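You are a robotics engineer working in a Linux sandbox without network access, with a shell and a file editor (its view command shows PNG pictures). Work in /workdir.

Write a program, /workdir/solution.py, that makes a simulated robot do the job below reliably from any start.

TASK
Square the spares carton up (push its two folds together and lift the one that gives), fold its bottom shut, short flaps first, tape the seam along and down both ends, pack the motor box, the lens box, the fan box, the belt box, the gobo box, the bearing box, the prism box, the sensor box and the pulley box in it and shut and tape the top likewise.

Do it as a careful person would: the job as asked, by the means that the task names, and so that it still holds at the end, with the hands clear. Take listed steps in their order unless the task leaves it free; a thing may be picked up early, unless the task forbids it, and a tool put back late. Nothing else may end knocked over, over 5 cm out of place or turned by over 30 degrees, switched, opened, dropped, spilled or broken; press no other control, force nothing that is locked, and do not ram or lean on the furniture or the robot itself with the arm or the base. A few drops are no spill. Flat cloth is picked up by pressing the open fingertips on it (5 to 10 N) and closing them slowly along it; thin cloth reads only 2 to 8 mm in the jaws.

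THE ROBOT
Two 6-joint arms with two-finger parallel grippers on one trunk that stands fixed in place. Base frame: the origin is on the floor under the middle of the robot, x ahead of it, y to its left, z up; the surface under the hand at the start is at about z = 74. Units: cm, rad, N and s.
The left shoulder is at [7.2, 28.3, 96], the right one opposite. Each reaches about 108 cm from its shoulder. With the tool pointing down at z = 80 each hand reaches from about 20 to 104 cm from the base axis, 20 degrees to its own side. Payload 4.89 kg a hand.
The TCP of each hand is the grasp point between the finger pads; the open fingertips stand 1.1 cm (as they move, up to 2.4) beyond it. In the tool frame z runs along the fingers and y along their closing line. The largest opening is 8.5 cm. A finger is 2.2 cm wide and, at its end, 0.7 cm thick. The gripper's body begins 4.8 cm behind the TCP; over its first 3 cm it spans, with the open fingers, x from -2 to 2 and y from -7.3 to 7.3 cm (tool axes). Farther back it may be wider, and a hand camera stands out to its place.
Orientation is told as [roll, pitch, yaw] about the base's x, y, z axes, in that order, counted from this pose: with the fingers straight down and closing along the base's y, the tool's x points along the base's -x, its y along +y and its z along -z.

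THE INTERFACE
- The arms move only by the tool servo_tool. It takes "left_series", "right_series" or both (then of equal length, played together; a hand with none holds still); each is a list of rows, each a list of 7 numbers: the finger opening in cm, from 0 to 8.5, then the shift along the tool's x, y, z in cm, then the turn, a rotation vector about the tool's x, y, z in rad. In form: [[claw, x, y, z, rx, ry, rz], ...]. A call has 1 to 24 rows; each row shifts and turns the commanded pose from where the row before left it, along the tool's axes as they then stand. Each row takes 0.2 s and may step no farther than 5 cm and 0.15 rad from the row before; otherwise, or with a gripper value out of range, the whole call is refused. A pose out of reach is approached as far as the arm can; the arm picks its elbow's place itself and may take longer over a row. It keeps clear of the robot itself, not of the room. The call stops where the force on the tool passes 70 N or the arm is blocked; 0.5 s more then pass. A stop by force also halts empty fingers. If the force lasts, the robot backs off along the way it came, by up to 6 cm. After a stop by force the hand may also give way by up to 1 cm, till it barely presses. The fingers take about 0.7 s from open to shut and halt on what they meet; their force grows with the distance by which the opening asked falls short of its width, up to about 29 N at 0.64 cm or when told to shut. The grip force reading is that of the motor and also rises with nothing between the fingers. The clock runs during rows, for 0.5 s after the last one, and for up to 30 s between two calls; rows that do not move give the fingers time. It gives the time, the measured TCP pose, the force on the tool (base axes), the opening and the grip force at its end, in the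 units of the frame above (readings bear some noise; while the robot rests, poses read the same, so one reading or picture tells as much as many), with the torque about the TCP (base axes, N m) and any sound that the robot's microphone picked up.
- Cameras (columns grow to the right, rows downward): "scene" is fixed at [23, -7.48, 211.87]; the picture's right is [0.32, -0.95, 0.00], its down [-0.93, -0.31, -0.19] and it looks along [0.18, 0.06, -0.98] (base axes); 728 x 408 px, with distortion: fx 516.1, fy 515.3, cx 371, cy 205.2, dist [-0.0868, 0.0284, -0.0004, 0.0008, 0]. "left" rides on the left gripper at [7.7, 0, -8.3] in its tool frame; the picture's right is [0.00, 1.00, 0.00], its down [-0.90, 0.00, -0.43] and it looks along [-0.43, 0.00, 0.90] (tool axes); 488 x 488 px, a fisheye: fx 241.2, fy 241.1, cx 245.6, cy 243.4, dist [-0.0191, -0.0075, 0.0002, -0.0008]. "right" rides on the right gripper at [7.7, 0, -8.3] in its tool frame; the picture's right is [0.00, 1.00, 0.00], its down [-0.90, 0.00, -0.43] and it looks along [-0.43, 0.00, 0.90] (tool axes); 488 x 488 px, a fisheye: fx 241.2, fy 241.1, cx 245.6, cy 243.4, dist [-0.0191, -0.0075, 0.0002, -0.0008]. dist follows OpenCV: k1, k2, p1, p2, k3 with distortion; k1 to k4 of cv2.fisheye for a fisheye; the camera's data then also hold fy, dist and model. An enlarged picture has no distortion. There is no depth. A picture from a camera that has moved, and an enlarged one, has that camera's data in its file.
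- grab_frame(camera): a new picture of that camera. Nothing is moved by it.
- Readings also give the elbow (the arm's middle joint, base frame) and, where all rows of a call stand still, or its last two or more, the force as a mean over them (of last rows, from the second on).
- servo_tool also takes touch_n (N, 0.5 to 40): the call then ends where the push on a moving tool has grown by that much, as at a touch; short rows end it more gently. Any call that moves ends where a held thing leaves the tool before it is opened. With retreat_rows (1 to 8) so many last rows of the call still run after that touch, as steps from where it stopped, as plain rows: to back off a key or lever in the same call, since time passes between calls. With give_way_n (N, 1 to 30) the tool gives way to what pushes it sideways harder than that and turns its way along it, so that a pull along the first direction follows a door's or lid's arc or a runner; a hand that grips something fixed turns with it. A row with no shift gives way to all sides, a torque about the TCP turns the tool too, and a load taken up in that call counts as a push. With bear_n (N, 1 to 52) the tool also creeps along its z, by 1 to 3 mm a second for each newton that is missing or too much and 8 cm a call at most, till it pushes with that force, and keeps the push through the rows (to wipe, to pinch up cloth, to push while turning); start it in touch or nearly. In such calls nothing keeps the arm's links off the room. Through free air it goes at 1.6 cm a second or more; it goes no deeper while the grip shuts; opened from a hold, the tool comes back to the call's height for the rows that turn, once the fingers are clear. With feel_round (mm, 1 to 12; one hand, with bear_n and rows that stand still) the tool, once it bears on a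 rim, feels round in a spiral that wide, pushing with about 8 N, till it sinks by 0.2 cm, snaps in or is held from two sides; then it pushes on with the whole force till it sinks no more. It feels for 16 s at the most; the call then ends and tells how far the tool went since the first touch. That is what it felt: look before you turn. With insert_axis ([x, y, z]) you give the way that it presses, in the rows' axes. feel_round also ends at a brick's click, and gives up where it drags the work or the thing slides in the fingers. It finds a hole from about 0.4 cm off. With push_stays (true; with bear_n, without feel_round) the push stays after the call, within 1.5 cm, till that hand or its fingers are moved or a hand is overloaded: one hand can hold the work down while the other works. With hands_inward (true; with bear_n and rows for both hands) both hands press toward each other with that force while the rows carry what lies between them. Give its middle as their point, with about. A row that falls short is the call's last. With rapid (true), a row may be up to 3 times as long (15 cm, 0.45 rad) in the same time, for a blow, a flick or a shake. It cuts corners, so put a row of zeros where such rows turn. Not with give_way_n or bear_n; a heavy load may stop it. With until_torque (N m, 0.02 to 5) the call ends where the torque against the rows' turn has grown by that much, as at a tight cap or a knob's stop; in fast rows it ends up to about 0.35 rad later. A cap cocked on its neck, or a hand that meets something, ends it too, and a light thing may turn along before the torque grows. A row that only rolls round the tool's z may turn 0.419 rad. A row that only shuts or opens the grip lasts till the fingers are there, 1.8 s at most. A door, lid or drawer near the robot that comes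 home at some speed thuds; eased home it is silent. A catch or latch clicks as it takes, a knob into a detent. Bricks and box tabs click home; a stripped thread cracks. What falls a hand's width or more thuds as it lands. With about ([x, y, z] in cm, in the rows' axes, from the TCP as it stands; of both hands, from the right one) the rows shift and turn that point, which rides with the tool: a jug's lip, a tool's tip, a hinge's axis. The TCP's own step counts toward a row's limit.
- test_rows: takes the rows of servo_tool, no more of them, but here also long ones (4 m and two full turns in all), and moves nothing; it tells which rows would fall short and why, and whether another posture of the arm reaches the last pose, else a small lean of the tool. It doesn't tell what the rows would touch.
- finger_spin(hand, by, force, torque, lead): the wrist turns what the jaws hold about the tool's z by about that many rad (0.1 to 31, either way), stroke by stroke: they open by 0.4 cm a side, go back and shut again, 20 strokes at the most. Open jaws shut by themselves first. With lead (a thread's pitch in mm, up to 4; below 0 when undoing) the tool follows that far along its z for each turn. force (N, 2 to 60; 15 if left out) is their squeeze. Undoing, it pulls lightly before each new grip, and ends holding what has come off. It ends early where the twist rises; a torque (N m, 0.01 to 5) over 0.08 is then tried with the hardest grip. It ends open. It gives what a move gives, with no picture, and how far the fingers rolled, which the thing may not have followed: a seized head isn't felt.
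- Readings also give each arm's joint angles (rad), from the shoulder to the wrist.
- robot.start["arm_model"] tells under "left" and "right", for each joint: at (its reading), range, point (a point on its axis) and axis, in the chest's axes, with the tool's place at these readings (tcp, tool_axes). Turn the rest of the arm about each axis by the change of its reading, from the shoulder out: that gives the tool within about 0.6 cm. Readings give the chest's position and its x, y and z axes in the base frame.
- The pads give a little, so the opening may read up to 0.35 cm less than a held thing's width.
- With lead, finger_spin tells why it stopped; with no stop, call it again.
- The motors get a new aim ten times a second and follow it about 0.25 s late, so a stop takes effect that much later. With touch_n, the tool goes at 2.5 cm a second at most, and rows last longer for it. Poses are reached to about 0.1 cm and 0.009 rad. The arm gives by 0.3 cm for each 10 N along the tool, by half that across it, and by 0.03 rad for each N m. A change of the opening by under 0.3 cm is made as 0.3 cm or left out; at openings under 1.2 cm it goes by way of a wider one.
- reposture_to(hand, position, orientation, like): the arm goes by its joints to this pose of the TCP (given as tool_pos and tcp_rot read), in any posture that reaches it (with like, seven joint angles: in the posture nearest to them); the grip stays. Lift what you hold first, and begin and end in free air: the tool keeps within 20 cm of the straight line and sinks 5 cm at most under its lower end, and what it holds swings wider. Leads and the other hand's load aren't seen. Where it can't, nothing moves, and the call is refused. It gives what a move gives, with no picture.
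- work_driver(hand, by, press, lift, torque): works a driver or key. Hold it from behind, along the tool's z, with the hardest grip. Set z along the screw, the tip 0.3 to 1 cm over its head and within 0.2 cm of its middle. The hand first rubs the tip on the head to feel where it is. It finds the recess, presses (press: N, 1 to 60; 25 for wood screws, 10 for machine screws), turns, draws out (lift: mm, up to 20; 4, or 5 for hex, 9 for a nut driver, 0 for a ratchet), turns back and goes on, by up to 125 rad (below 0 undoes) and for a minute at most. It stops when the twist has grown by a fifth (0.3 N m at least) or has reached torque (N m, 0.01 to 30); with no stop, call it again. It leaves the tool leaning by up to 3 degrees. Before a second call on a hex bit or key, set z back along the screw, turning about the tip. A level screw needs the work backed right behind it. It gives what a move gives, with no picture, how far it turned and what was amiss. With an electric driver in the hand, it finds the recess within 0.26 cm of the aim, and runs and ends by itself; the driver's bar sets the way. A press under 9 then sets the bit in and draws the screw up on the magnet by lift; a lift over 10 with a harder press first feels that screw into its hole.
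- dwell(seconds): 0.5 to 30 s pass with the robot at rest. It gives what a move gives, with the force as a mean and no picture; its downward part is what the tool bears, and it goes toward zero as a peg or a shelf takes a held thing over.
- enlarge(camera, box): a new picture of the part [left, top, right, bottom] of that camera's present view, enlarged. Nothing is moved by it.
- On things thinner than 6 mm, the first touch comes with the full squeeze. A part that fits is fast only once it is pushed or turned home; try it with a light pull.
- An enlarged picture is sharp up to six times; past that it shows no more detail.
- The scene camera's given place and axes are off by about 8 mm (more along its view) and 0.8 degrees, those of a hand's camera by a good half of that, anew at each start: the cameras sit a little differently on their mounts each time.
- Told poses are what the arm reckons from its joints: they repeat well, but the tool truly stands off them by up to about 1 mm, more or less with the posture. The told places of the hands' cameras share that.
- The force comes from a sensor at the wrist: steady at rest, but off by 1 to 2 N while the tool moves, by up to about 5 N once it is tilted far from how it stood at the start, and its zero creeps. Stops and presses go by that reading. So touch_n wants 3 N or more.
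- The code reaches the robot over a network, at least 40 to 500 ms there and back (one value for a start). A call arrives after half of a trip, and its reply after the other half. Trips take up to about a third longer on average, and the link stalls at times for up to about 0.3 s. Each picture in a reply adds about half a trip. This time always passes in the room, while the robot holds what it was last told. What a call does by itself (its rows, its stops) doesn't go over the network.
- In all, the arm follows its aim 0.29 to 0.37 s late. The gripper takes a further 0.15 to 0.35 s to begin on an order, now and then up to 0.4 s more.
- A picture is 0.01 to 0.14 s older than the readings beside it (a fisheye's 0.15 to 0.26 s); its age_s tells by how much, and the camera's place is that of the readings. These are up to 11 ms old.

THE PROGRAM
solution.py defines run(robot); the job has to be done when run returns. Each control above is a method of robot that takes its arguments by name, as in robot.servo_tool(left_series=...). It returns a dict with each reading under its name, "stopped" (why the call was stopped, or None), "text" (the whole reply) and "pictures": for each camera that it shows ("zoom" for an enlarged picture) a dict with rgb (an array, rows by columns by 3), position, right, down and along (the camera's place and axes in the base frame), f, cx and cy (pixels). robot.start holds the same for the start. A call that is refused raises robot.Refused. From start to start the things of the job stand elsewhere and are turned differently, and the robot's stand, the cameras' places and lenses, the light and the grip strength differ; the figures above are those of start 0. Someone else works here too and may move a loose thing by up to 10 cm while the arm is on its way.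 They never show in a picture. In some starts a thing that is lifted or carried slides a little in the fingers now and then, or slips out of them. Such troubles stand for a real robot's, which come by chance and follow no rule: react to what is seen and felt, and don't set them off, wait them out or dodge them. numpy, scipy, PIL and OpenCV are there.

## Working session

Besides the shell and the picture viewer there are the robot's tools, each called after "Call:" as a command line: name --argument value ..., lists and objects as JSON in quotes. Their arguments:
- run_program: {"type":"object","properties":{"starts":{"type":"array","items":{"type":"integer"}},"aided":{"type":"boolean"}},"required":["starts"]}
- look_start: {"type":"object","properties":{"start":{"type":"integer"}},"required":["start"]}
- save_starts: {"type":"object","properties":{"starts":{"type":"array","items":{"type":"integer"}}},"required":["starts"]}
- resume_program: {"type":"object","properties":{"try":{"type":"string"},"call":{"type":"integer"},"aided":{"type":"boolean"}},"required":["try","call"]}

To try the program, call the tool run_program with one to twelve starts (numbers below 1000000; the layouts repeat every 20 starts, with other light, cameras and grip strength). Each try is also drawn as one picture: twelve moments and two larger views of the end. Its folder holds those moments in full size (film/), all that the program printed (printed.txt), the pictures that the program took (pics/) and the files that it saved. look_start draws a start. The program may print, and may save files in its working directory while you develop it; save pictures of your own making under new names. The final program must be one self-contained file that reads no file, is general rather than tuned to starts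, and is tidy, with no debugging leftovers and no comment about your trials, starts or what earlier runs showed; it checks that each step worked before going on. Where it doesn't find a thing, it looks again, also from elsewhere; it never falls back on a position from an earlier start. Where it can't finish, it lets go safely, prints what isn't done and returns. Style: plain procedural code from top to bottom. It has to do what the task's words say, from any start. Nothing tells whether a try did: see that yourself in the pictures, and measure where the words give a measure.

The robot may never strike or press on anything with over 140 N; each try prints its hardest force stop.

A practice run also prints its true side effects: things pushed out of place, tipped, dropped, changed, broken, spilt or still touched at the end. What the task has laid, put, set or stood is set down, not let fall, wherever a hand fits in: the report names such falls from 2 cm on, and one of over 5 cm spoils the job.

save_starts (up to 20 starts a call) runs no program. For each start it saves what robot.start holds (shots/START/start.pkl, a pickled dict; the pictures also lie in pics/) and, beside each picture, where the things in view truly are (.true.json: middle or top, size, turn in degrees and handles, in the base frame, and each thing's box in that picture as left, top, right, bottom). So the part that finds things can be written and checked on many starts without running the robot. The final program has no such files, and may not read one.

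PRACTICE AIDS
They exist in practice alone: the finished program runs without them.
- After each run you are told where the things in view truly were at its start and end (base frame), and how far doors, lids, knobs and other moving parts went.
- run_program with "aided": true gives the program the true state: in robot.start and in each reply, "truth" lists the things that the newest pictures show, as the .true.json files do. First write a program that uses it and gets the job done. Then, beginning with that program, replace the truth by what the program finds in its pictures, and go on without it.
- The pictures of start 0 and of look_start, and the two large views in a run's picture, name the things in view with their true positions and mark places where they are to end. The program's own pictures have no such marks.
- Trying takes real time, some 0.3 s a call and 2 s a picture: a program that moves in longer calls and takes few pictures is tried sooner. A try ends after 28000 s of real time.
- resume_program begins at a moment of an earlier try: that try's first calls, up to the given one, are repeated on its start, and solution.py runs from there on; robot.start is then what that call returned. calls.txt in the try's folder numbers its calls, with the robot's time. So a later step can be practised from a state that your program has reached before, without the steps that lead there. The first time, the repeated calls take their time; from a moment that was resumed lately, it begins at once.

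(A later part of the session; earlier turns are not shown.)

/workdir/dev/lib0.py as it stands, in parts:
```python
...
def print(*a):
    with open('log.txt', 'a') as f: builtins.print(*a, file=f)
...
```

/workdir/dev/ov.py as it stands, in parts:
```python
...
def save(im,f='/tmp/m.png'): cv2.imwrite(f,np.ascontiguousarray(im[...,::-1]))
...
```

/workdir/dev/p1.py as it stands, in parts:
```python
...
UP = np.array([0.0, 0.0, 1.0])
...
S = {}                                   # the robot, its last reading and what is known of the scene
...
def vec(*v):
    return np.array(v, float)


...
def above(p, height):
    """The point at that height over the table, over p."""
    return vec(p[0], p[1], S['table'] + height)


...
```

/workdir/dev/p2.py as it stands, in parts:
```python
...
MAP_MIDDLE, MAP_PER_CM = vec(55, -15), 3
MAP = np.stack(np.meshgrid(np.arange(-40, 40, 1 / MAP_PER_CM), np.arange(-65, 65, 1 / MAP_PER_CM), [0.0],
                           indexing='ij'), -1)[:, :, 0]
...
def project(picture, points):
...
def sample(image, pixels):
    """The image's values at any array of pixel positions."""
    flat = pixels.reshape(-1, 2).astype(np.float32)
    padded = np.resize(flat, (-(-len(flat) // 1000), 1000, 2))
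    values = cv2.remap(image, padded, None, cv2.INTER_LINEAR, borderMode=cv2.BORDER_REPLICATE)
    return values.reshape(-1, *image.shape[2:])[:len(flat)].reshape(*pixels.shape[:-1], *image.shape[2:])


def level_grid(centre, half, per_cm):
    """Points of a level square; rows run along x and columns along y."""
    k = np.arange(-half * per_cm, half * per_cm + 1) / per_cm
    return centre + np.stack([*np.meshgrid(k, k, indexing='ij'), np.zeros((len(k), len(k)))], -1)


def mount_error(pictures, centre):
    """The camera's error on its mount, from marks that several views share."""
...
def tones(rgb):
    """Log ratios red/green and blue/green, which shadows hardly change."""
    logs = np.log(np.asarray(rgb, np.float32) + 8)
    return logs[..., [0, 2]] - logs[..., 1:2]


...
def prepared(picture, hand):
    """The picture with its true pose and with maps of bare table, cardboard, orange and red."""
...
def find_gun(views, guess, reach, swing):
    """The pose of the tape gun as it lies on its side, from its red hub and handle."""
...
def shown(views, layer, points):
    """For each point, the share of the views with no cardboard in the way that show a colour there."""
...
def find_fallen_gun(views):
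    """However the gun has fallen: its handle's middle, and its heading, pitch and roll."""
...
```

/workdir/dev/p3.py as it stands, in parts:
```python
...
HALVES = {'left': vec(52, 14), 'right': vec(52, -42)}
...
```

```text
truly, at the end (base frame, cm): spares carton middle [56.4, -10.5, 79.0], turned -56.0 degrees; spares carton right top flap middle [54.3, -21.2, 83.4], turned to 90.0 degrees (shut 90.0, open 0.0); spares carton left top flap middle [46.1, -8.9, 83.4], turned to 90.0 degrees (shut 90.0, open 0.0); spares carton right wall middle [56.5, -24.3, 79.0], turned to 88.2 degrees (shut 90.0, open 0.0); spares carton left wall middle [43.9, -5.8, 79.0], turned to 88.2 degrees (shut 90.0, open 0.0); spares carton back top flap middle [47.1, -17.4, 83.8], turned to 90.3 degrees (shut 90.0, open 0.0); spares carton front top flap middle [53.3, -12.7, 83.8], turned to 90.3 degrees (shut 90.0, open 0.0); spares carton back wall middle [44.0, -19.5, 79.0], turned to 91.8 degrees (shut 90.0, open 0.0); red tape gun middle [54.4, -50.7, 76.9], turned 44.0 degrees; carton leaflet middle [83.1, -10.7, 87.3], turned -85.0 degrees
truly, parts that move: spares carton left top flap turns from 90 (shut) to 0 (open) degrees: 0 at the start, 0 to 91.2 on the way, 90 at the end; spares carton front top flap turns from 90 (shut) to 0 (open) degrees: 0 at the start, 0 to 90.3 on the way, 90.3 at the end; spares carton left wall turns from 90 (shut) to 0 (open) degrees: 2 at the start, 2 to 109.8 on the way, 88.2 at the end; spares carton back top flap turns from 90 (shut) to 0 (open) degrees: 0 at the start, 0 to 90.4 on the way, 90.3 at the end; spares carton left bottom flap turns from 90 (shut) to 0 (open) degrees: 0 at the start, 0 to 91.9 on the way, 89.7 at the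 end; spares carton right top flap turns from 90 (shut) to 0 (open) degrees: -0 at the start, -0 to 90.6 on the way, 90 at the end; spares carton front bottom flap turns from 90 (shut) to 0 (open) degrees: 0 at the start, 0 to 90.4 on the way, 90 at the end; spares carton back wall turns from 90 (shut) to 0 (open) degrees: 178 at the start, 70.2 to 178 on the way, 91.8 at the end
The taping was broken off because the roller did not meet the carton.
The carton is packed, and taped at the bottom and the top.

start 219: the program ran to its end; ended at 1201 s after 752 calls; force stops 0; side effects: none; picture: runs/100_start219/film.png
truly, at the start (base frame, cm): spares carton middle [46.0, -19.5, 74.2], turned -90.0 degrees; motor box middle [63.8, -8.2, 75.8], turned 93.0 degrees; spares carton inside top [41.8, -19.5, 81.8], turned -90.0 degrees; lens box middle [52.9, 4.3, 75.6], turned -136.0 degrees; fan box middle [52.9, 23.9, 75.2], turned -29.0 degrees; belt box middle [44.8, 22.1, 75.1], turned -86.0 degrees; gobo box middle [66.6, 22.2, 75.0], turned -56.0 degrees; bearing box middle [64.6, 14.4, 75.4], turned -59.0 degrees; prism box middle [71.6, 11.0, 75.5], turned 34.0 degrees; sensor box middle [54.4, -4.4, 75.0], turned 147.0 degrees; pulley box middle [38.0, 5.6, 75.3], turned 80.0 degrees; spares carton back top flap middle [54.6, -34.5, 75.1], turned to 0.0 degrees (shut 90.0, open 0.0); spares carton back wall middle [46.0, -34.5, 75.1], turned to 178.0 degrees (shut 90.0, open 0.0); spares carton back bottom flap middle [37.4, -34.5, 75.1], turned to 0.0 degrees (shut 90.0, open 0.0); spares carton front top flap middle [54.6, -19.5, 74.2], turned to 0.0 degrees (shut 90.0, open 0.0); red tape gun middle [49.9, -56.8, 76.9], turned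 5.0 degrees
truly, at the end (base frame, cm): spares carton middle [56.5, -10.6, 79.0], turned -56.0 degrees; spares carton right top flap middle [54.3, -21.2, 83.4], turned to 90.0 degrees (shut 90.0, open 0.0); spares carton left top flap middle [46.2, -8.9, 83.4], turned to 90.0 degrees (shut 90.0, open 0.0); spares carton right wall middle [56.5, -24.3, 79.0], turned to 88.6 degrees (shut 90.0, open 0.0); spares carton left wall middle [44.0, -5.8, 79.0], turned to 88.6 degrees (shut 90.0, open 0.0); spares carton back top flap middle [47.1, -17.3, 83.8], turned to 90.3 degrees (shut 90.0, open 0.0); spares carton front top flap middle [53.3, -12.7, 83.8], turned to 90.3 degrees (shut 90.0, open 0.0); spares carton back wall middle [43.9, -19.5, 79.0], turned to 91.4 degrees (shut 90.0, open 0.0); red tape gun middle [49.8, -56.4, 76.9], turned 6.0 degrees; carton leaflet middle [88.9, -25.0, 87.3], turned -90.0 degrees
truly, parts that move: spares carton back top flap turns from 90 (shut) to 0 (open) degrees: 0 at the start, 0 to 90.4 on the way, 90.3 at the end; spares carton back wall turns from 90 (shut) to 0 (open) degrees: 178 at the start, 69.9 to 178 on the way, 91.4 at the end; spares carton back bottom flap turns from 90 (shut) to 0 (open) degrees: 0 at the start, 0 to 90.3 on the way, 90 at the end; spares carton front top flap turns from 90 (shut) to 0 (open) degrees: 0 at the start, 0 to 90.3 on the way, 90.3 at the end; spares carton left top flap turns from 90 (shut) to 0 (open) degrees: 0 at the start, 0 to 91.2 on the way, 90 at the end; spares carton left wall turns from 90 (shut) to 0 (open) degrees: 2 at the start, 2 to 110.1 on the way, 88.6 at the end; spares carton left bottom flap turns from 90 (shut) to 0 (open) degrees: 0 at the start,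 0 to 92.5 on the way, 89.7 at the end; spares carton right top flap turns from 90 (shut) to 0 (open) degrees: -0 at the start, -0 to 90.2 on the way, 90 at the end
The carton is packed, and taped at the bottom and the top.

start 220: the program ran to its end; ended at 1228 s after 749 calls; force stops 0; side effects: none; picture: runs/100_start220/film.png
truly, at the start (base frame, cm): spares carton middle [46.0, -9.5, 74.2], turned -90.0 degrees; motor box middle [63.1, 11.8, 75.8], turned 100.0 degrees; spares carton inside top [41.8, -9.5, 81.8], turned -90.0 degrees; lens box middle [52.2, 30.8, 75.6], turned 163.0 degrees; fan box middle [35.6, 8.6, 75.2], turned 58.0 degrees; belt box middle [70.4, 11.7, 75.1], turned 138.0 degrees; gobo box middle [49.8, 12.4, 75.0], turned -85.0 degrees; bearing box middle [64.1, -5.2, 75.4], turned -148.0 degrees; prism box middle [38.6, 20.4, 75.5], turned 104.0 degrees; sensor box middle [62.1, 26.1, 75.0], turned 176.0 degrees; pulley box middle [48.8, 21.8, 75.3], turned -110.0 degrees; spares carton back top flap middle [54.6, -24.5, 75.1], turned to 0.0 degrees (shut 90.0, open 0.0); spares carton front top flap middle [54.6, -9.5, 74.2], turned to 0.0 degrees (shut 90.0, open 0.0); spares carton left top flap middle [54.2, -6.0, 74.8], turned to 0.0 degrees (shut 90.0, open 0.0); spares carton back wall middle [46.0, -24.5, 75.1], turned to 178.0 degrees (shut 90.0, open 0.0); spares carton left wall middle [46.0, -6.0, 74.8], turned to 2.0 degrees (shut 90.0, open 0.0)
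truly, at the end (base frame, cm): spares carton middle [56.2, -10.5, 79.0], turned -55.0 degrees; spares carton right top flap middle [54.2, -21.3, 83.4], turned to 90.0 degrees (shut 90.0, open 0.0); spares carton left top flap middle [46.0, -9.0, 83.4], turned to 90.0 degrees (shut 90.0, open 0.0); spares carton right wall middle [56.5, -24.3, 79.0], turned to 87.5 degrees (shut 90.0, open 0.0); spares carton left wall middle [43.7, -5.9, 79.0], turned to 87.5 degrees (shut 90.0, open 0.0); spares carton back top flap middle [47.1, -17.6, 83.8], turned to 90.3 degrees (shut 90.0, open 0.0); spares carton front top flap middle [53.1, -12.7, 83.8], turned to 90.3 degrees (shut 90.0, open 0.0); red tape gun middle [49.8, -46.5, 76.9], turned 5.0 degrees; spares carton back wall middle [44.0, -19.7, 79.0], turned to 92.5 degrees (shut 90.0, open 0.0); carton leaflet middle [88.9, -15.0, 87.3], turned -90.0 degrees
truly, parts that move: spares carton back top flap turns from 90 (shut) to 0 (open) degrees: 0 at the start, 0 to 90.4 on the way, 90.3 at the end; spares carton front top flap turns from 90 (shut) to 0 (open) degrees: 0 at the start, -0.2 to 90.3 on the way, 90.3 at the end; spares carton left top flap turns from 90 (shut) to 0 (open) degrees: 0 at the start, 0 to 91.3 on the way, 90 at the end; spares carton back wall turns from 90 (shut) to 0 (open) degrees: 178 at the start, 70.8 to 178 on the way, 92.5 at the end; spares carton left wall turns from 90 (shut) to 0 (open) degrees: 2 at the start, 2 to 109.2 on the way, 87.5 at the end; spares carton left bottom flap turns from 90 (shut) to 0 (open) degrees: 0 at the start, 0 to 92.8 on the way, 89.7 at the end; spares carton right top flap turns from 90 (shut) to 0 (open) degrees: -0 at the start, -0 to 90.9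 on the way, 90 at the end; spares carton right wall turns from 90 (shut) to 0 (open) degrees: 2 at the start, 2 to 89.7 on the way, 87.5 at the end
The carton is packed, and taped at the bottom and the top.

start 221: the program ran to its end; ended at 1411 s after 784 calls; force stops 0; side effects: none; picture: runs/100_start221/film.png
truly, at the start (base frame, cm): spares carton middle [33.5, -19.1, 74.2], turned -72.0 degrees; motor box middle [63.7, 5.4, 75.8], turned 55.0 degrees; spares carton inside top [29.5, -20.4, 81.8], turned -72.0 degrees; lens box middle [42.8, 3.0, 75.6], turned -18.0 degrees; fan box middle [60.6, 13.6, 75.2], turned 136.0 degrees; belt box middle [36.9, 10.7, 75.1], turned 36.0 degrees; gobo box middle [57.6, -7.7, 75.0], turned -6.0 degrees; bearing box middle [49.2, 9.7, 75.4], turned -174.0 degrees; prism box middle [49.7, 19.6, 75.5], turned 31.0 degrees; sensor box middle [52.4, -19.4, 75.0], turned 176.0 degrees; pulley box middle [47.1, -4.0, 75.3], turned -54.0 degrees; carton leaflet middle [78.9, -30.7, 87.3], turned -84.0 degrees; spares carton back top flap middle [46.4, -30.7, 75.1], turned to 0.0 degrees (shut 90.0, open 0.0); red tape gun middle [44.4, -62.5, 76.9], turned -15.0 degrees; spares carton right wall middle [39.3, -36.7, 74.4], turned to 2.0 degrees (shut 90.0, open 0.0); spares carton left top flap middle [40.3, -13.2, 74.8], turned to 0.0 degrees (shut 90.0, open 0.0)
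truly, at the end (base frame, cm): spares carton middle [56.4, -10.4, 79.0], turned -55.0 degrees; spares carton right top flap middle [54.3, -21.2, 83.4], turned to 90.0 degrees (shut 90.0, open 0.0); spares carton left top flap middle [46.2, -8.9, 83.4], turned to 90.0 degrees (shut 90.0, open 0.0); spares carton right wall middle [56.6, -24.2, 79.0], turned to 87.4 degrees (shut 90.0, open 0.0); spares carton left wall middle [43.9, -5.8, 79.0], turned to 87.4 degrees (shut 90.0, open 0.0); spares carton back top flap middle [47.3, -17.5, 83.8], turned to 90.3 degrees (shut 90.0, open 0.0); spares carton front top flap middle [53.3, -12.6, 83.8], turned to 90.3 degrees (shut 90.0, open 0.0); carton leaflet middle [78.9, -30.7, 87.3], turned -84.0 degrees; spares carton back wall middle [44.1, -19.7, 79.0], turned to 92.6 degrees (shut 90.0, open 0.0); red tape gun middle [44.2, -62.0, 76.9], turned -15.0 degrees
truly, parts that move: spares carton back top flap turns from 90 (shut) to 0 (open) degrees: 0 at the start, 0 to 90.4 on the way, 90.3 at the end; spares carton right wall turns from 90 (shut) to 0 (open) degrees: 2 at the start, 2 to 89.3 on the way, 87.4 at the end; spares carton left top flap turns from 90 (shut) to 0 (open) degrees: 0 at the start, 0 to 91.9 on the way, 90 at the end; spares carton front top flap turns from 90 (shut) to 0 (open) degrees: 0 at the start, 0 to 90.3 on the way, 90.3 at the end; spares carton left wall turns from 90 (shut) to 0 (open) degrees: 2 at the start, 2 to 109.4 on the way, 87.4 at the end; spares carton right top flap turns from 90 (shut) to 0 (open) degrees: -0 at the start, -0 to 90.6 on the way, 90 at the end; spares carton back wall turns from 90 (shut) to 0 (open) degrees: 178 at the start, 70.6 to 178 on the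 way, 92.6 at the end; spares carton right bottom flap turns from 90 (shut) to 0 (open) degrees: -0 at the start, -0 to 92.4 on the way, 89.7 at the end
The carton is packed, and taped at the bottom and the top.

start 222: the program ran to its end; ended at 1228 s after 767 calls; force stops 0; side effects: none; picture: runs/100_start222/film.png
truly, at the start (base frame, cm): spares carton middle [52.3, -21.5, 74.2], turned -83.0 degrees; motor box middle [70.0, 3.1, 75.8], turned 0.0 degrees; spares carton inside top [48.1, -22.0, 81.8], turned -83.0 degrees; lens box middle [78.8, 9.7, 75.6], turned 93.0 degrees; fan box middle [46.1, 18.0, 75.2], turned -71.0 degrees; belt box middle [55.7, 12.4, 75.1], turned 49.0 degrees; gobo box middle [62.3, 25.5, 75.0], turned 76.0 degrees; bearing box middle [80.1, -0.8, 75.4], turned -131.0 degrees; prism box middle [54.9, 22.1, 75.5], turned 81.0 degrees; sensor box middle [41.7, -2.6, 75.0], turned -108.0 degrees; pulley box middle [51.1, 0.7, 75.3], turned -124.0 degrees; spares carton back wall middle [54.1, -36.4, 75.1], turned to 178.0 degrees (shut 90.0, open 0.0); spares carton back top flap middle [62.7, -35.3, 75.1], turned to 0.0 degrees (shut 90.0, open 0.0); spares carton back bottom flap middle [45.6, -37.4, 75.1], turned to 0.0 degrees (shut 90.0, open 0.0); spares carton front top flap middle [60.9, -20.5, 74.2], turned to 0.0 degrees (shut 90.0, open 0.0); spares carton left wall middle [51.9, -18.0, 74.8], turned to 2.0 degrees (shut 90.0, open 0.0)
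truly, at the end (base frame, cm): spares carton middle [56.5, -10.7, 79.0], turned -56.0 degrees; spares carton right top flap middle [54.3, -21.3, 83.4], turned to 90.0 degrees (shut 90.0, open 0.0); spares carton left top flap middle [46.2, -9.1, 83.4], turned to 90.0 degrees (shut 90.0, open 0.0); spares carton right wall middle [56.5, -24.4, 79.0], turned to 88.5 degrees (shut 90.0, open 0.0); spares carton left wall middle [43.9, -6.0, 79.0], turned to 88.5 degrees (shut 90.0, open 0.0); spares carton back top flap middle [47.2, -17.5, 83.8], turned to 90.3 degrees (shut 90.0, open 0.0); spares carton front top flap middle [53.3, -12.9, 83.8], turned to 90.3 degrees (shut 90.0, open 0.0); spares carton back wall middle [44.0, -19.7, 79.0], turned to 91.5 degrees (shut 90.0, open 0.0); red tape gun middle [55.5, -56.9, 76.9], turned 21.0 degrees; carton leaflet middle [94.8, -29.3, 87.3], turned -92.0 degrees
truly, parts that move: spares carton back wall turns from 90 (shut) to 0 (open) degrees: 178 at the start, 70.3 to 178 on the way, 91.5 at the end; spares carton back top flap turns from 90 (shut) to 0 (open) degrees: 0 at the start, 0 to 90.4 on the way, 90.3 at the end; spares carton back bottom flap turns from 90 (shut) to 0 (open) degrees: 0 at the start, 0 to 90.3 on the way, 90 at the end; spares carton front top flap turns from 90 (shut) to 0 (open) degrees: 0 at the start, 0 to 90.3 on the way, 90.3 at the end; spares carton left wall turns from 90 (shut) to 0 (open) degrees: 2 at the start, 2 to 109.7 on the way, 88.5 at the end; spares carton left top flap turns from 90 (shut) to 0 (open) degrees: 0 at the start, 0 to 91 on the way, 90 at the end; spares carton left bottom flap turns from 90 (shut) to 0 (open) degrees: 0 at the start, 0 to 92.5 on the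 way, 89.7 at the end; spares carton right wall turns from 90 (shut) to 0 (open) degrees: 2 at the start, 2 to 90.4 on the way, 88.5 at the end
The carton is packed, and taped at the bottom and the top.

start 223: the program ran to its end; ended at 1291 s after 755 calls; force stops 0; side effects: none; picture: runs/100_start223/film.png
truly, at the start (base frame, cm): spares carton middle [50.0, -22.2, 74.2], turned -72.0 degrees; motor box middle [56.9, 13.8, 75.8], turned -168.0 degrees; spares carton inside top [46.0, -23.6, 81.8], turned -72.0 degrees; lens box middle [43.0, 15.8, 75.6], turned 17.0 degrees; fan box middle [67.1, -15.1, 75.2], turned 47.0 degrees; belt box middle [71.0, -6.6, 75.1], turned -129.0 degrees; gobo box middle [41.1, 5.8, 75.0], turned 103.0 degrees; bearing box middle [55.0, -3.4, 75.4], turned 86.0 degrees; prism box middle [65.4, 8.4, 75.5], turned 27.0 degrees; sensor box middle [41.5, -2.2, 75.0], turned -95.0 degrees; pulley box middle [49.7, 8.3, 75.3], turned 84.0 degrees; spares carton back top flap middle [62.9, -33.7, 75.1], turned to 0.0 degrees (shut 90.0, open 0.0); spares carton back wall middle [54.8, -36.4, 75.1], turned to 178.0 degrees (shut 90.0, open 0.0); red tape gun middle [56.6, -55.0, 76.9], turned 7.0 degrees; spares carton back bottom flap middle [46.6, -39.2, 75.1], turned to 0.0 degrees (shut 90.0, open 0.0); spares carton front top flap middle [58.2, -19.5, 74.2], turned to 0.0 degrees (shut 90.0, open 0.0)
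truly, at the end (base frame, cm): spares carton middle [56.5, -10.5, 79.0], turned -56.0 degrees; spares carton right top flap middle [54.2, -21.3, 83.4], turned to 90.0 degrees (shut 90.0, open 0.0); spares carton left top flap middle [46.3, -8.9, 83.4], turned to 90.0 degrees (shut 90.0, open 0.0); spares carton right wall middle [56.5, -24.4, 79.0], turned to 87.6 degrees (shut 90.0, open 0.0); spares carton left wall middle [44.0, -5.8, 79.0], turned to 87.6 degrees (shut 90.0, open 0.0); spares carton back top flap middle [47.2, -17.5, 83.8], turned to 90.3 degrees (shut 90.0, open 0.0); spares carton front top flap middle [53.3, -12.7, 83.8], turned to 90.3 degrees (shut 90.0, open 0.0); spares carton back wall middle [44.0, -19.6, 79.0], turned to 92.4 degrees (shut 90.0, open 0.0); red tape gun middle [56.7, -55.1, 76.9], turned 7.0 degrees; carton leaflet middle [93.8, -23.2, 87.3], turned -88.0 degrees
truly, parts that move: spares carton back top flap turns from 90 (shut) to 0 (open) degrees: 0 at the start, 0 to 90.4 on the way, 90.3 at the end; spares carton back wall turns from 90 (shut) to 0 (open) degrees: 178 at the start, 70.5 to 178 on the way, 92.4 at the end; spares carton back bottom flap turns from 90 (shut) to 0 (open) degrees: 0 at the start, 0 to 90.3 on the way, 90 at the end; spares carton front top flap turns from 90 (shut) to 0 (open) degrees: 0 at the start, 0 to 90.3 on the way, 90.3 at the end; spares carton left top flap turns from 90 (shut) to 0 (open) degrees: 0 at the start, 0 to 91.6 on the way, 90 at the end; spares carton left wall turns from 90 (shut) to 0 (open) degrees: 2 at the start, 2 to 109.5 on the way, 87.6 at the end; spares carton left bottom flap turns from 90 (shut) to 0 (open) degrees: 0 at the start, 0 to 92.6 on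 the way, 89.7 at the end; spares carton front bottom flap turns from 90 (shut) to 0 (open) degrees: 0 at the start, 0 to 90.4 on the way, 90 at the end
The carton is packed, and taped at the bottom and the top.
```

View /workdir/runs/100_start212/film.png

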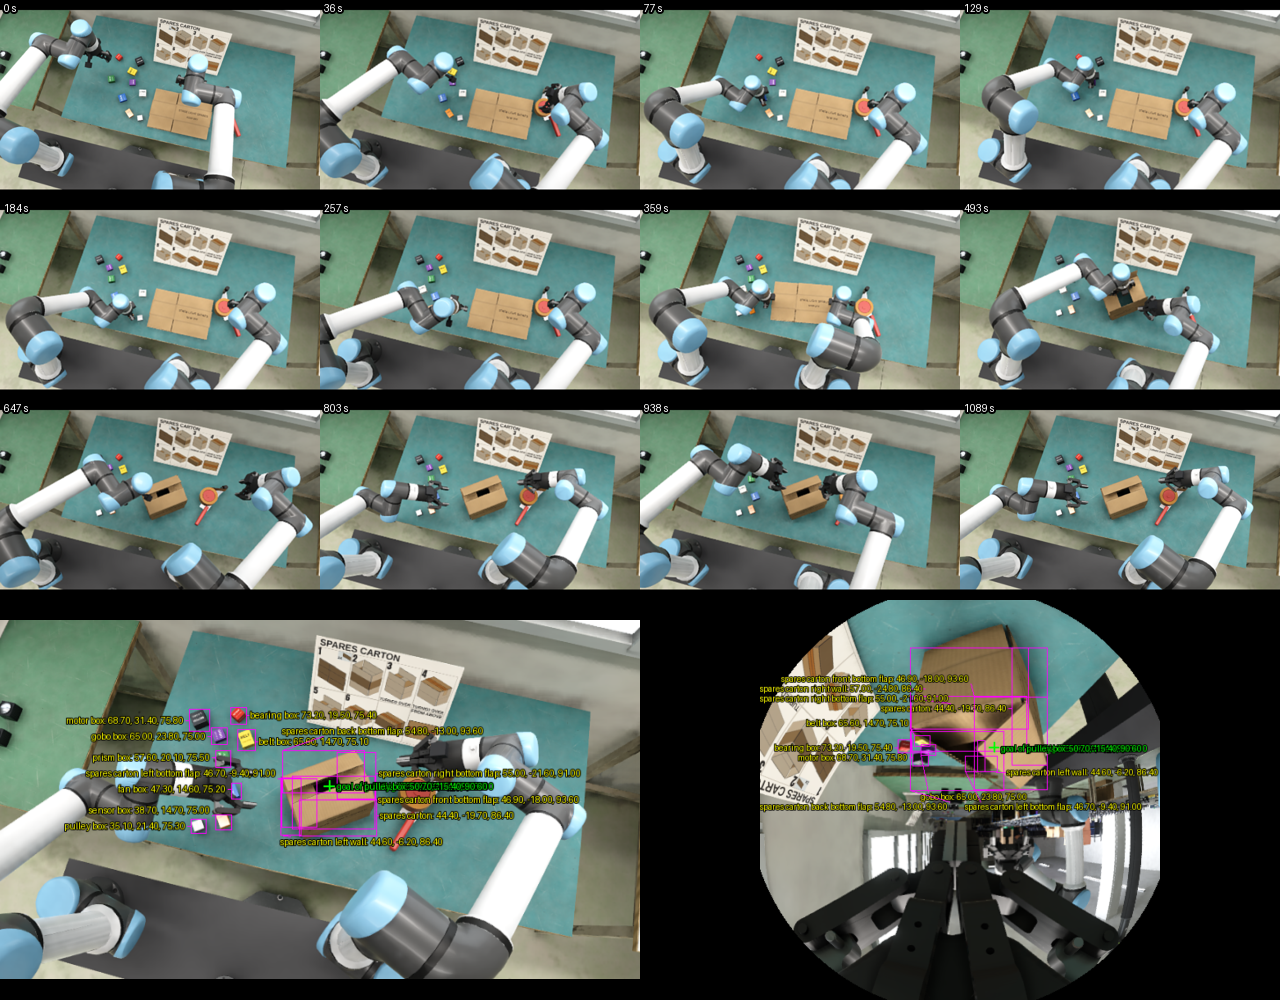

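```bash
cd /workdir/runs/100_start212; ls pics | grep png | sed -n '35,75p' | tr '\n' ' '; echo; sed -n '225,330p' calls.txt | awk '{printf "%s:%s:%s ", $1,$2,substr($4,1,4)}'
```

```text
222_left.png 223_right.png 242_left.png 243_right.png 259_left.png 260_right.png 273_left.png 274_right.png 294_right.png 297_right.png 301_right.png 304_right.png 309_right.png 318_right.png 321_right.png 324_right.png 328_right.png 331_right.png 334_right.png 338_right.png 341_right.png 344_right.png 348_right.png 351_right.png 354_right.png 359_left.png 360_right.png 363_left.png 364_right.png 367_left.png 368_right.png 372_left.png 373_right.png 377_left.png 378_right.png 381_left.png 382_right.png 399_right.png 402_right.png 406_right.png 409_right.png 
225:470.0:serv 226:471.4:serv 227:472.6:serv 228:475.2:serv 229:476.6:dwel 230:477.0:grab 231:477.6:grab 232:480.7:serv 233:482.5:serv 234:488.1:serv 235:489.7:serv 236:493.1:serv 237:497.9:serv 238:499.4:serv 239:500.6:serv 240:505.2:serv 241:510.9:serv 242:512.9:serv 243:514.4:serv 244:515.6:serv 245:517.2:serv 246:518.4:serv 247:520.2:serv 248:521.6:dwel 249:522.0:grab 250:524.6:serv 251:526.0:dwel 252:526.4:grab 253:527.9:serv 254:530.5:serv 255:531.9:dwel 256:532.3:grab 257:535.3:serv 258:536.7:dwel 259:537.1:grab 260:539.8:serv 261:542.7:serv 262:544.7:serv 263:546.2:dwel 264:546.6:grab 265:552.8:serv 266:556.5:serv 267:558.4:serv 268:560.4:serv 269:561.6:serv 270:567.1:serv 271:568.5:dwel 272:569.0:grab 273:572.1:serv 274:573.6:dwel 275:574.0:grab 276:577.1:serv 277:578.6:dwel 278:579.1:grab 279:582.1:serv 280:583.5:dwel 281:583.9:grab 282:587.1:serv 283:588.5:dwel 284:589.0:grab 285:592.0:serv 286:593.5:dwel 287:593.9:grab 288:595.4:serv 289:598.2:serv 290:599.6:dwel 291:600.1:grab 292:603.2:serv 293:604.7:dwel 294:605.1:grab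 295:608.2:serv 296:609.6:dwel 297:610.0:grab 298:613.0:serv 299:614.4:dwel 300:614.9:grab 301:617.9:serv 302:619.3:dwel 303:619.8:grab 304:622.8:serv 305:624.2:dwel 306:624.6:grab 307:626.3:serv 308:627.7:serv 309:630.0:serv 310:631.5:dwel 311:632.0:grab 312:632.6:grab 313:636.0:serv 314:637.5:dwel 315:637.9:grab 316:638.5:grab 317:641.7:serv 318:643.2:dwel 319:643.6:grab 320:644.2:grab 321:647.4:serv 322:648.8:dwel 323:649.2:grab 324:649.8:grab 325:652.2:serv 326:657.1:serv 327:658.5:dwel 328:659.0:grab 329:659.6:grab 330:662.0:serv 
```

```bash
cd /workdir/dev; cat > pv.py <<'E'
import sys,glob
from PIL import Image, ImageDraw
d=glob.glob('/workdir/runs/'+sys.argv[1]+'*')[0]; cols=int(sys.argv[2]); sc=float(sys.argv[3]); a,b=map(int,sys.argv[4:6])
fs=[f for f in sorted(glob.glob(d+'/pics/*.png')) if a<=int(f.split('/')[-1].split('_')[0])<=b]
if len(sys.argv)>6: fs=[f for f in fs if sys.argv[6] in f]
w=int(488*sc); h=int(330*sc)
W=Image.new('RGB',(w*cols,h*((len(fs)+cols-1)//cols)))
for k,f in enumerate(fs):
    i=Image.open(f).convert('RGB').crop((0,0,488,330)).resize((w,h),Image.LANCZOS); ImageDraw.Draw(i).text((3,3),f.split('/')[-1][:-4],fill=(255,255,0)); W.paste(i,((k%cols)*w,(k//cols)*h))
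W.save('/tmp/m.png'); print(len(fs))
E
python3 pv.py 100_start212 4 0.7 300 383 right
```

```text
21
```

View /tmp/m.png

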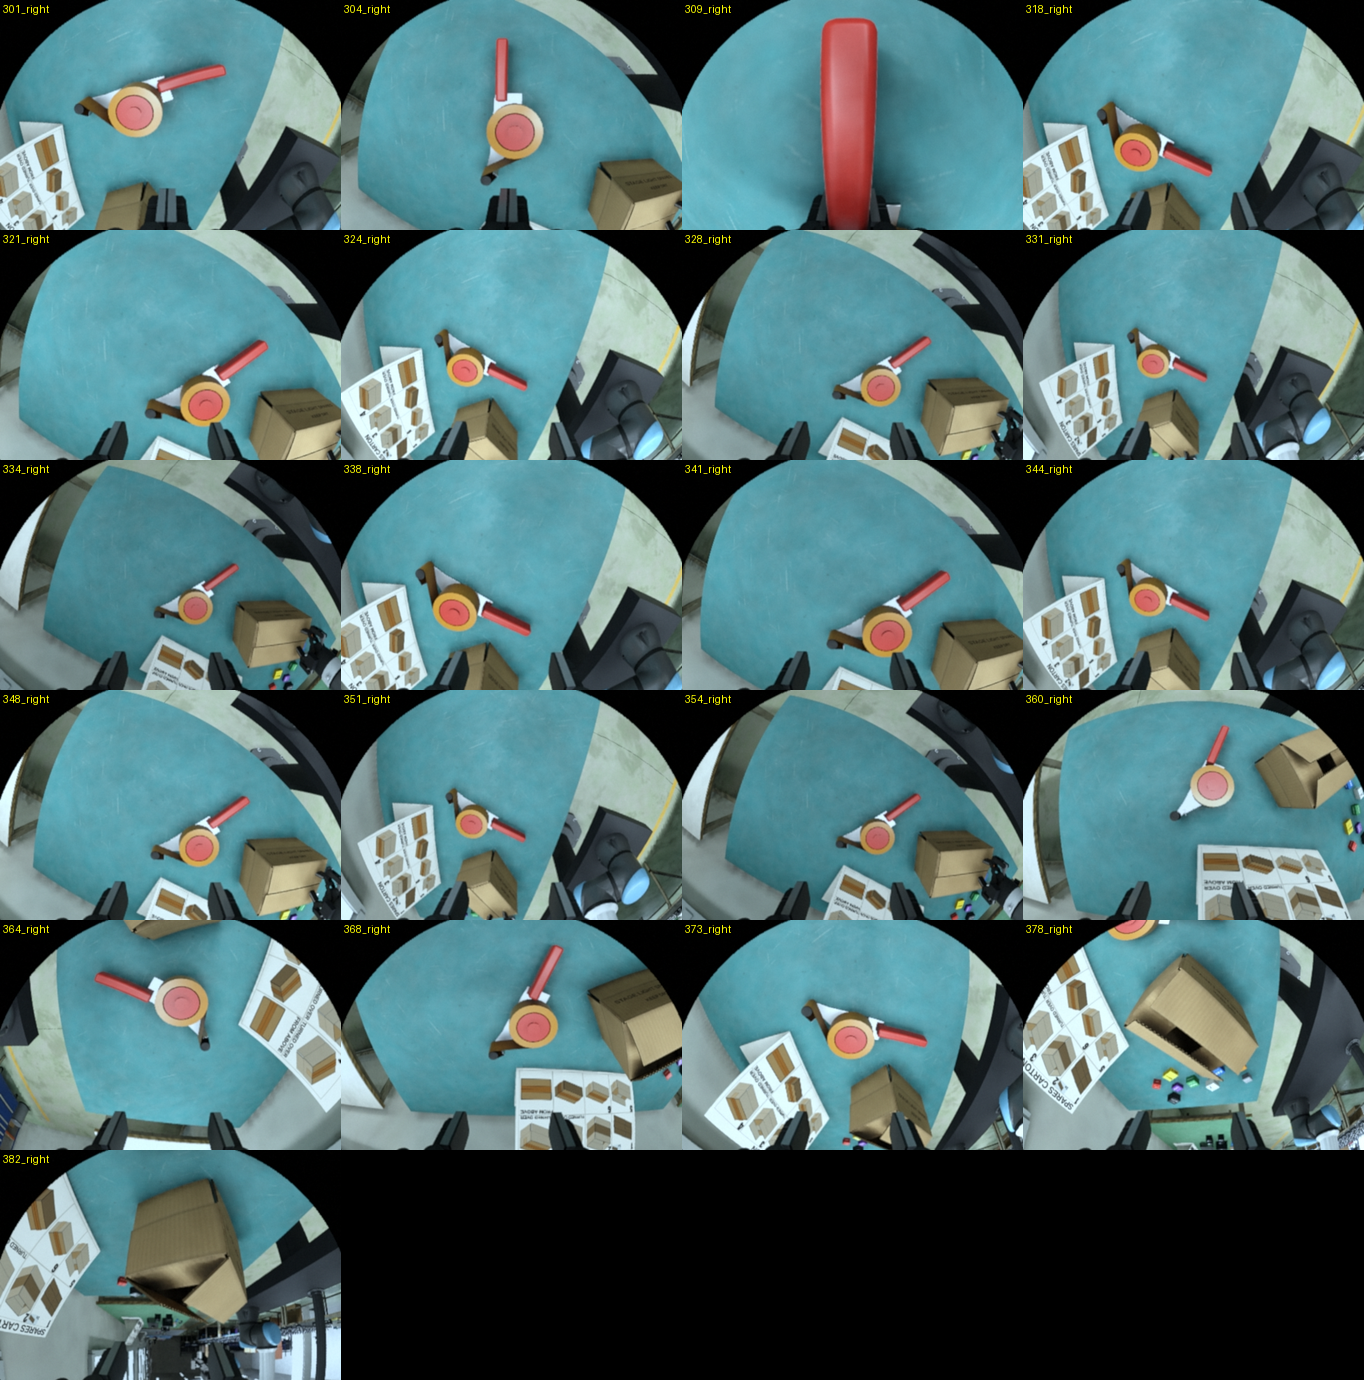

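```bash
cd /workdir/dev; cat ../runs/100_start212/pics/360_right.json; ls ../runs/100_start212/pics | grep png | head -20 | tr '\n' ' '; cat > ld.py <<'E'
import glob,json,numpy as np,cv2,sys,os
exec(''.join(open('/workdir/dev/p%d.py'%i).read() for i in range(1,6)))
def load(f):
    j=json.load(open(f[:-4]+'.json'))
    p={k:(np.array(v,float) if isinstance(v,list) else v) for k,v in j.items()}
    p['rgb']=cv2.imread(f)[...,::-1].copy(); p['n']=int(os.path.basename(f).split('_')[0]); p['hand']=os.path.basename(f)[:-4].split('_')[1]
    return p
def pics(run):
    d=glob.glob('/workdir/runs/'+run+'*')[0]
    P=[load(f) for f in sorted(glob.glob(d+'/pics/*.png'),key=lambda f:int(os.path.basename(f).split('_')[0])) if 'scene' not in f and not os.path.basename(f).startswith('000')]
    S.update(table=74.0,mount={},tone={})
    for h,middle in HALVES.items():
        ps=[p for p in P if p['hand']==h][:7]
        S['mount'][h]=mount_error(ps,above(middle,1))
        outer = level_grid(above(middle + (0, 8 if h == 'left' else -20), 0), 16, 1)
        S['tone'][h] = np.median(tones(sample(ps[0]['rgb'], project(ps[0], outer))), axis=(0, 1))
    return P
def V(P,a,b): return [prepared(p,p['hand']) for p in P if a<=p['n']<=b]
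np.set_printoptions(precision=2,suppress=True)
E
cat > x1.py <<'E'
from ld import *
P=pics('100_start212'); print(S)
S['carton']=vec(50.7,-15.4,-56); S['top']=17.45
vs=V(P,359,373); print([v['n'] for v in vs])
print(find_fallen_gun(vs))
cells = (above(MAP_MIDDLE, 0) + MAP[::3, ::3, None] + np.arange(1, 25)[:, None] * UP).reshape(-1, 3)
r=shown(vs,'red',cells); print([(t,(r>t).sum()) for t in (.4,.5,.65,.8)])
print(find_gun(V(P,301,304),vec(55,-55,0),12,40))
for a,b in((318,321),(324,328),(331,334)): print(find_gun(V(P,a,b),vec(55,-55,15),12,40), find_gun(V(P,a,b),vec(55,-55,15),20,70))
cv2.imwrite('/tmp/m.png',np.vstack([np.hstack([np.dstack([v[l]*255]*3)[:300] if l!='rgb' else v['rgb'][:300,:,::-1] for v in vs if v['hand']=='right']) for l in('rgb','red','orange','card')]))
E
python3 x1.py
```

```text
{"position": [66.32, -46.02, 121.32], "right": [0.003, 1.0, 0.001], "down": [0.9649, -0.0032, 0.2626], "along": [0.2626, 0.0002, -0.965], "f": 241.2, "cx": 245.6, "cy": 243.4, "fy": 241.1, "dist": [-0.0191, -0.0075, 0.0002, -0.0008], "model": "fisheye", "age_s": 0.204}000_left.png 000_right.png 000_scene.png 005_left.png 006_right.png 010_left.png 011_right.png 015_left.png 016_right.png 020_left.png 021_right.png 025_left.png 026_right.png 030_left.png 031_right.png 035_left.png 036_right.png 049_left.png 065_left.png 082_left.png {'table': 74.0, 'mount': {'left': array([ 0.4 , -0.11, -0.59,  0.07,  0.33, -0.02]), 'right': array([ 0.21,  0.05,  0.55, -0.42, -0.11,  0.25])}, 'tone': {'left': array([-0.36, -0.02], dtype=float32), 'right': array([-0.52,  0.07], dtype=float32)}}
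[359, 360, 363, 364, 367, 368, 372, 373]
None
[(0.4, np.int64(376)), (0.5, np.int64(236)), (0.65, np.int64(164)), (0.8, np.int64(107))]
[ 51.87 -54.31  29.78]
[ 55.72 -41.43 -22.66] [ 55.72 -41.43 -22.66]
[ 55.67 -41.43 -22.91] [ 55.67 -41.43 -22.91]
[ 55.73 -41.46 -23.01] [ 55.73 -41.46 -23.01][ WARN:0@4.851] global loadsave.cpp:1063 imwrite_ Unsupported depth image for selected encoder is fallbacked to CV_8U.
```

View /tmp/m.png

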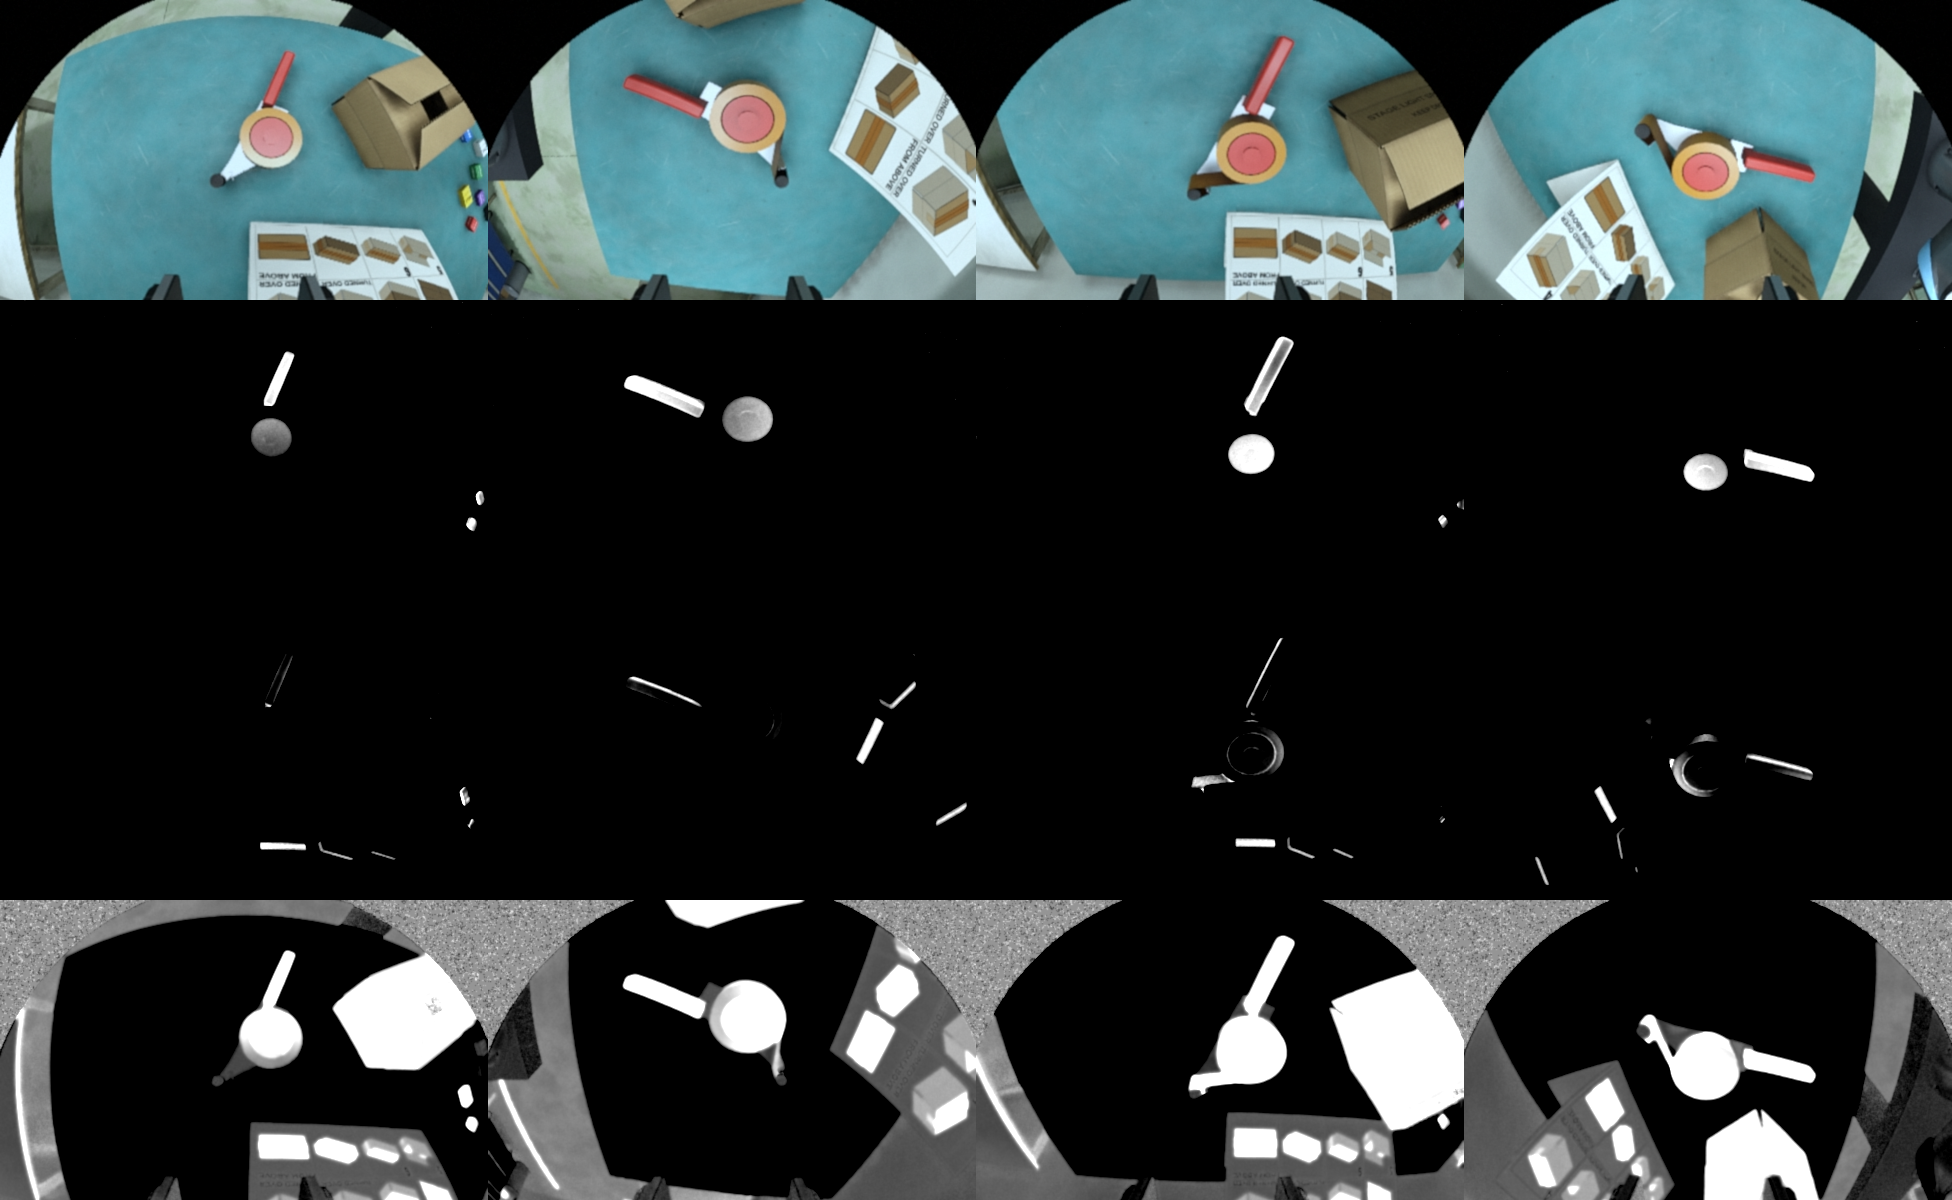

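```bash
cd /workdir/dev; ls ../runs/100_start217/pics | grep png | awk -F_ '$1>500' | head -40 | tr '\n' ' '; python3 pv.py 100_start217 4 0.7 520 640 left
```

```text
507_left.png 510_left.png 514_left.png 517_left.png 521_left.png 524_left.png 528_left.png 531_left.png 534_left.png 537_left.png 541_left.png 544_left.png 547_left.png 551_left.png 554_left.png 557_left.png 561_left.png 564_left.png 567_left.png 570_left.png 574_left.png 577_left.png 580_left.png 584_left.png 588_left.png 591_left.png 594_left.png 597_left.png 600_left.png 603_left.png 607_left.png 610_left.png 613_left.png 617_left.png 621_left.png 624_left.png 627_left.png 630_left.png 634_left.png 637_left.png 37
```

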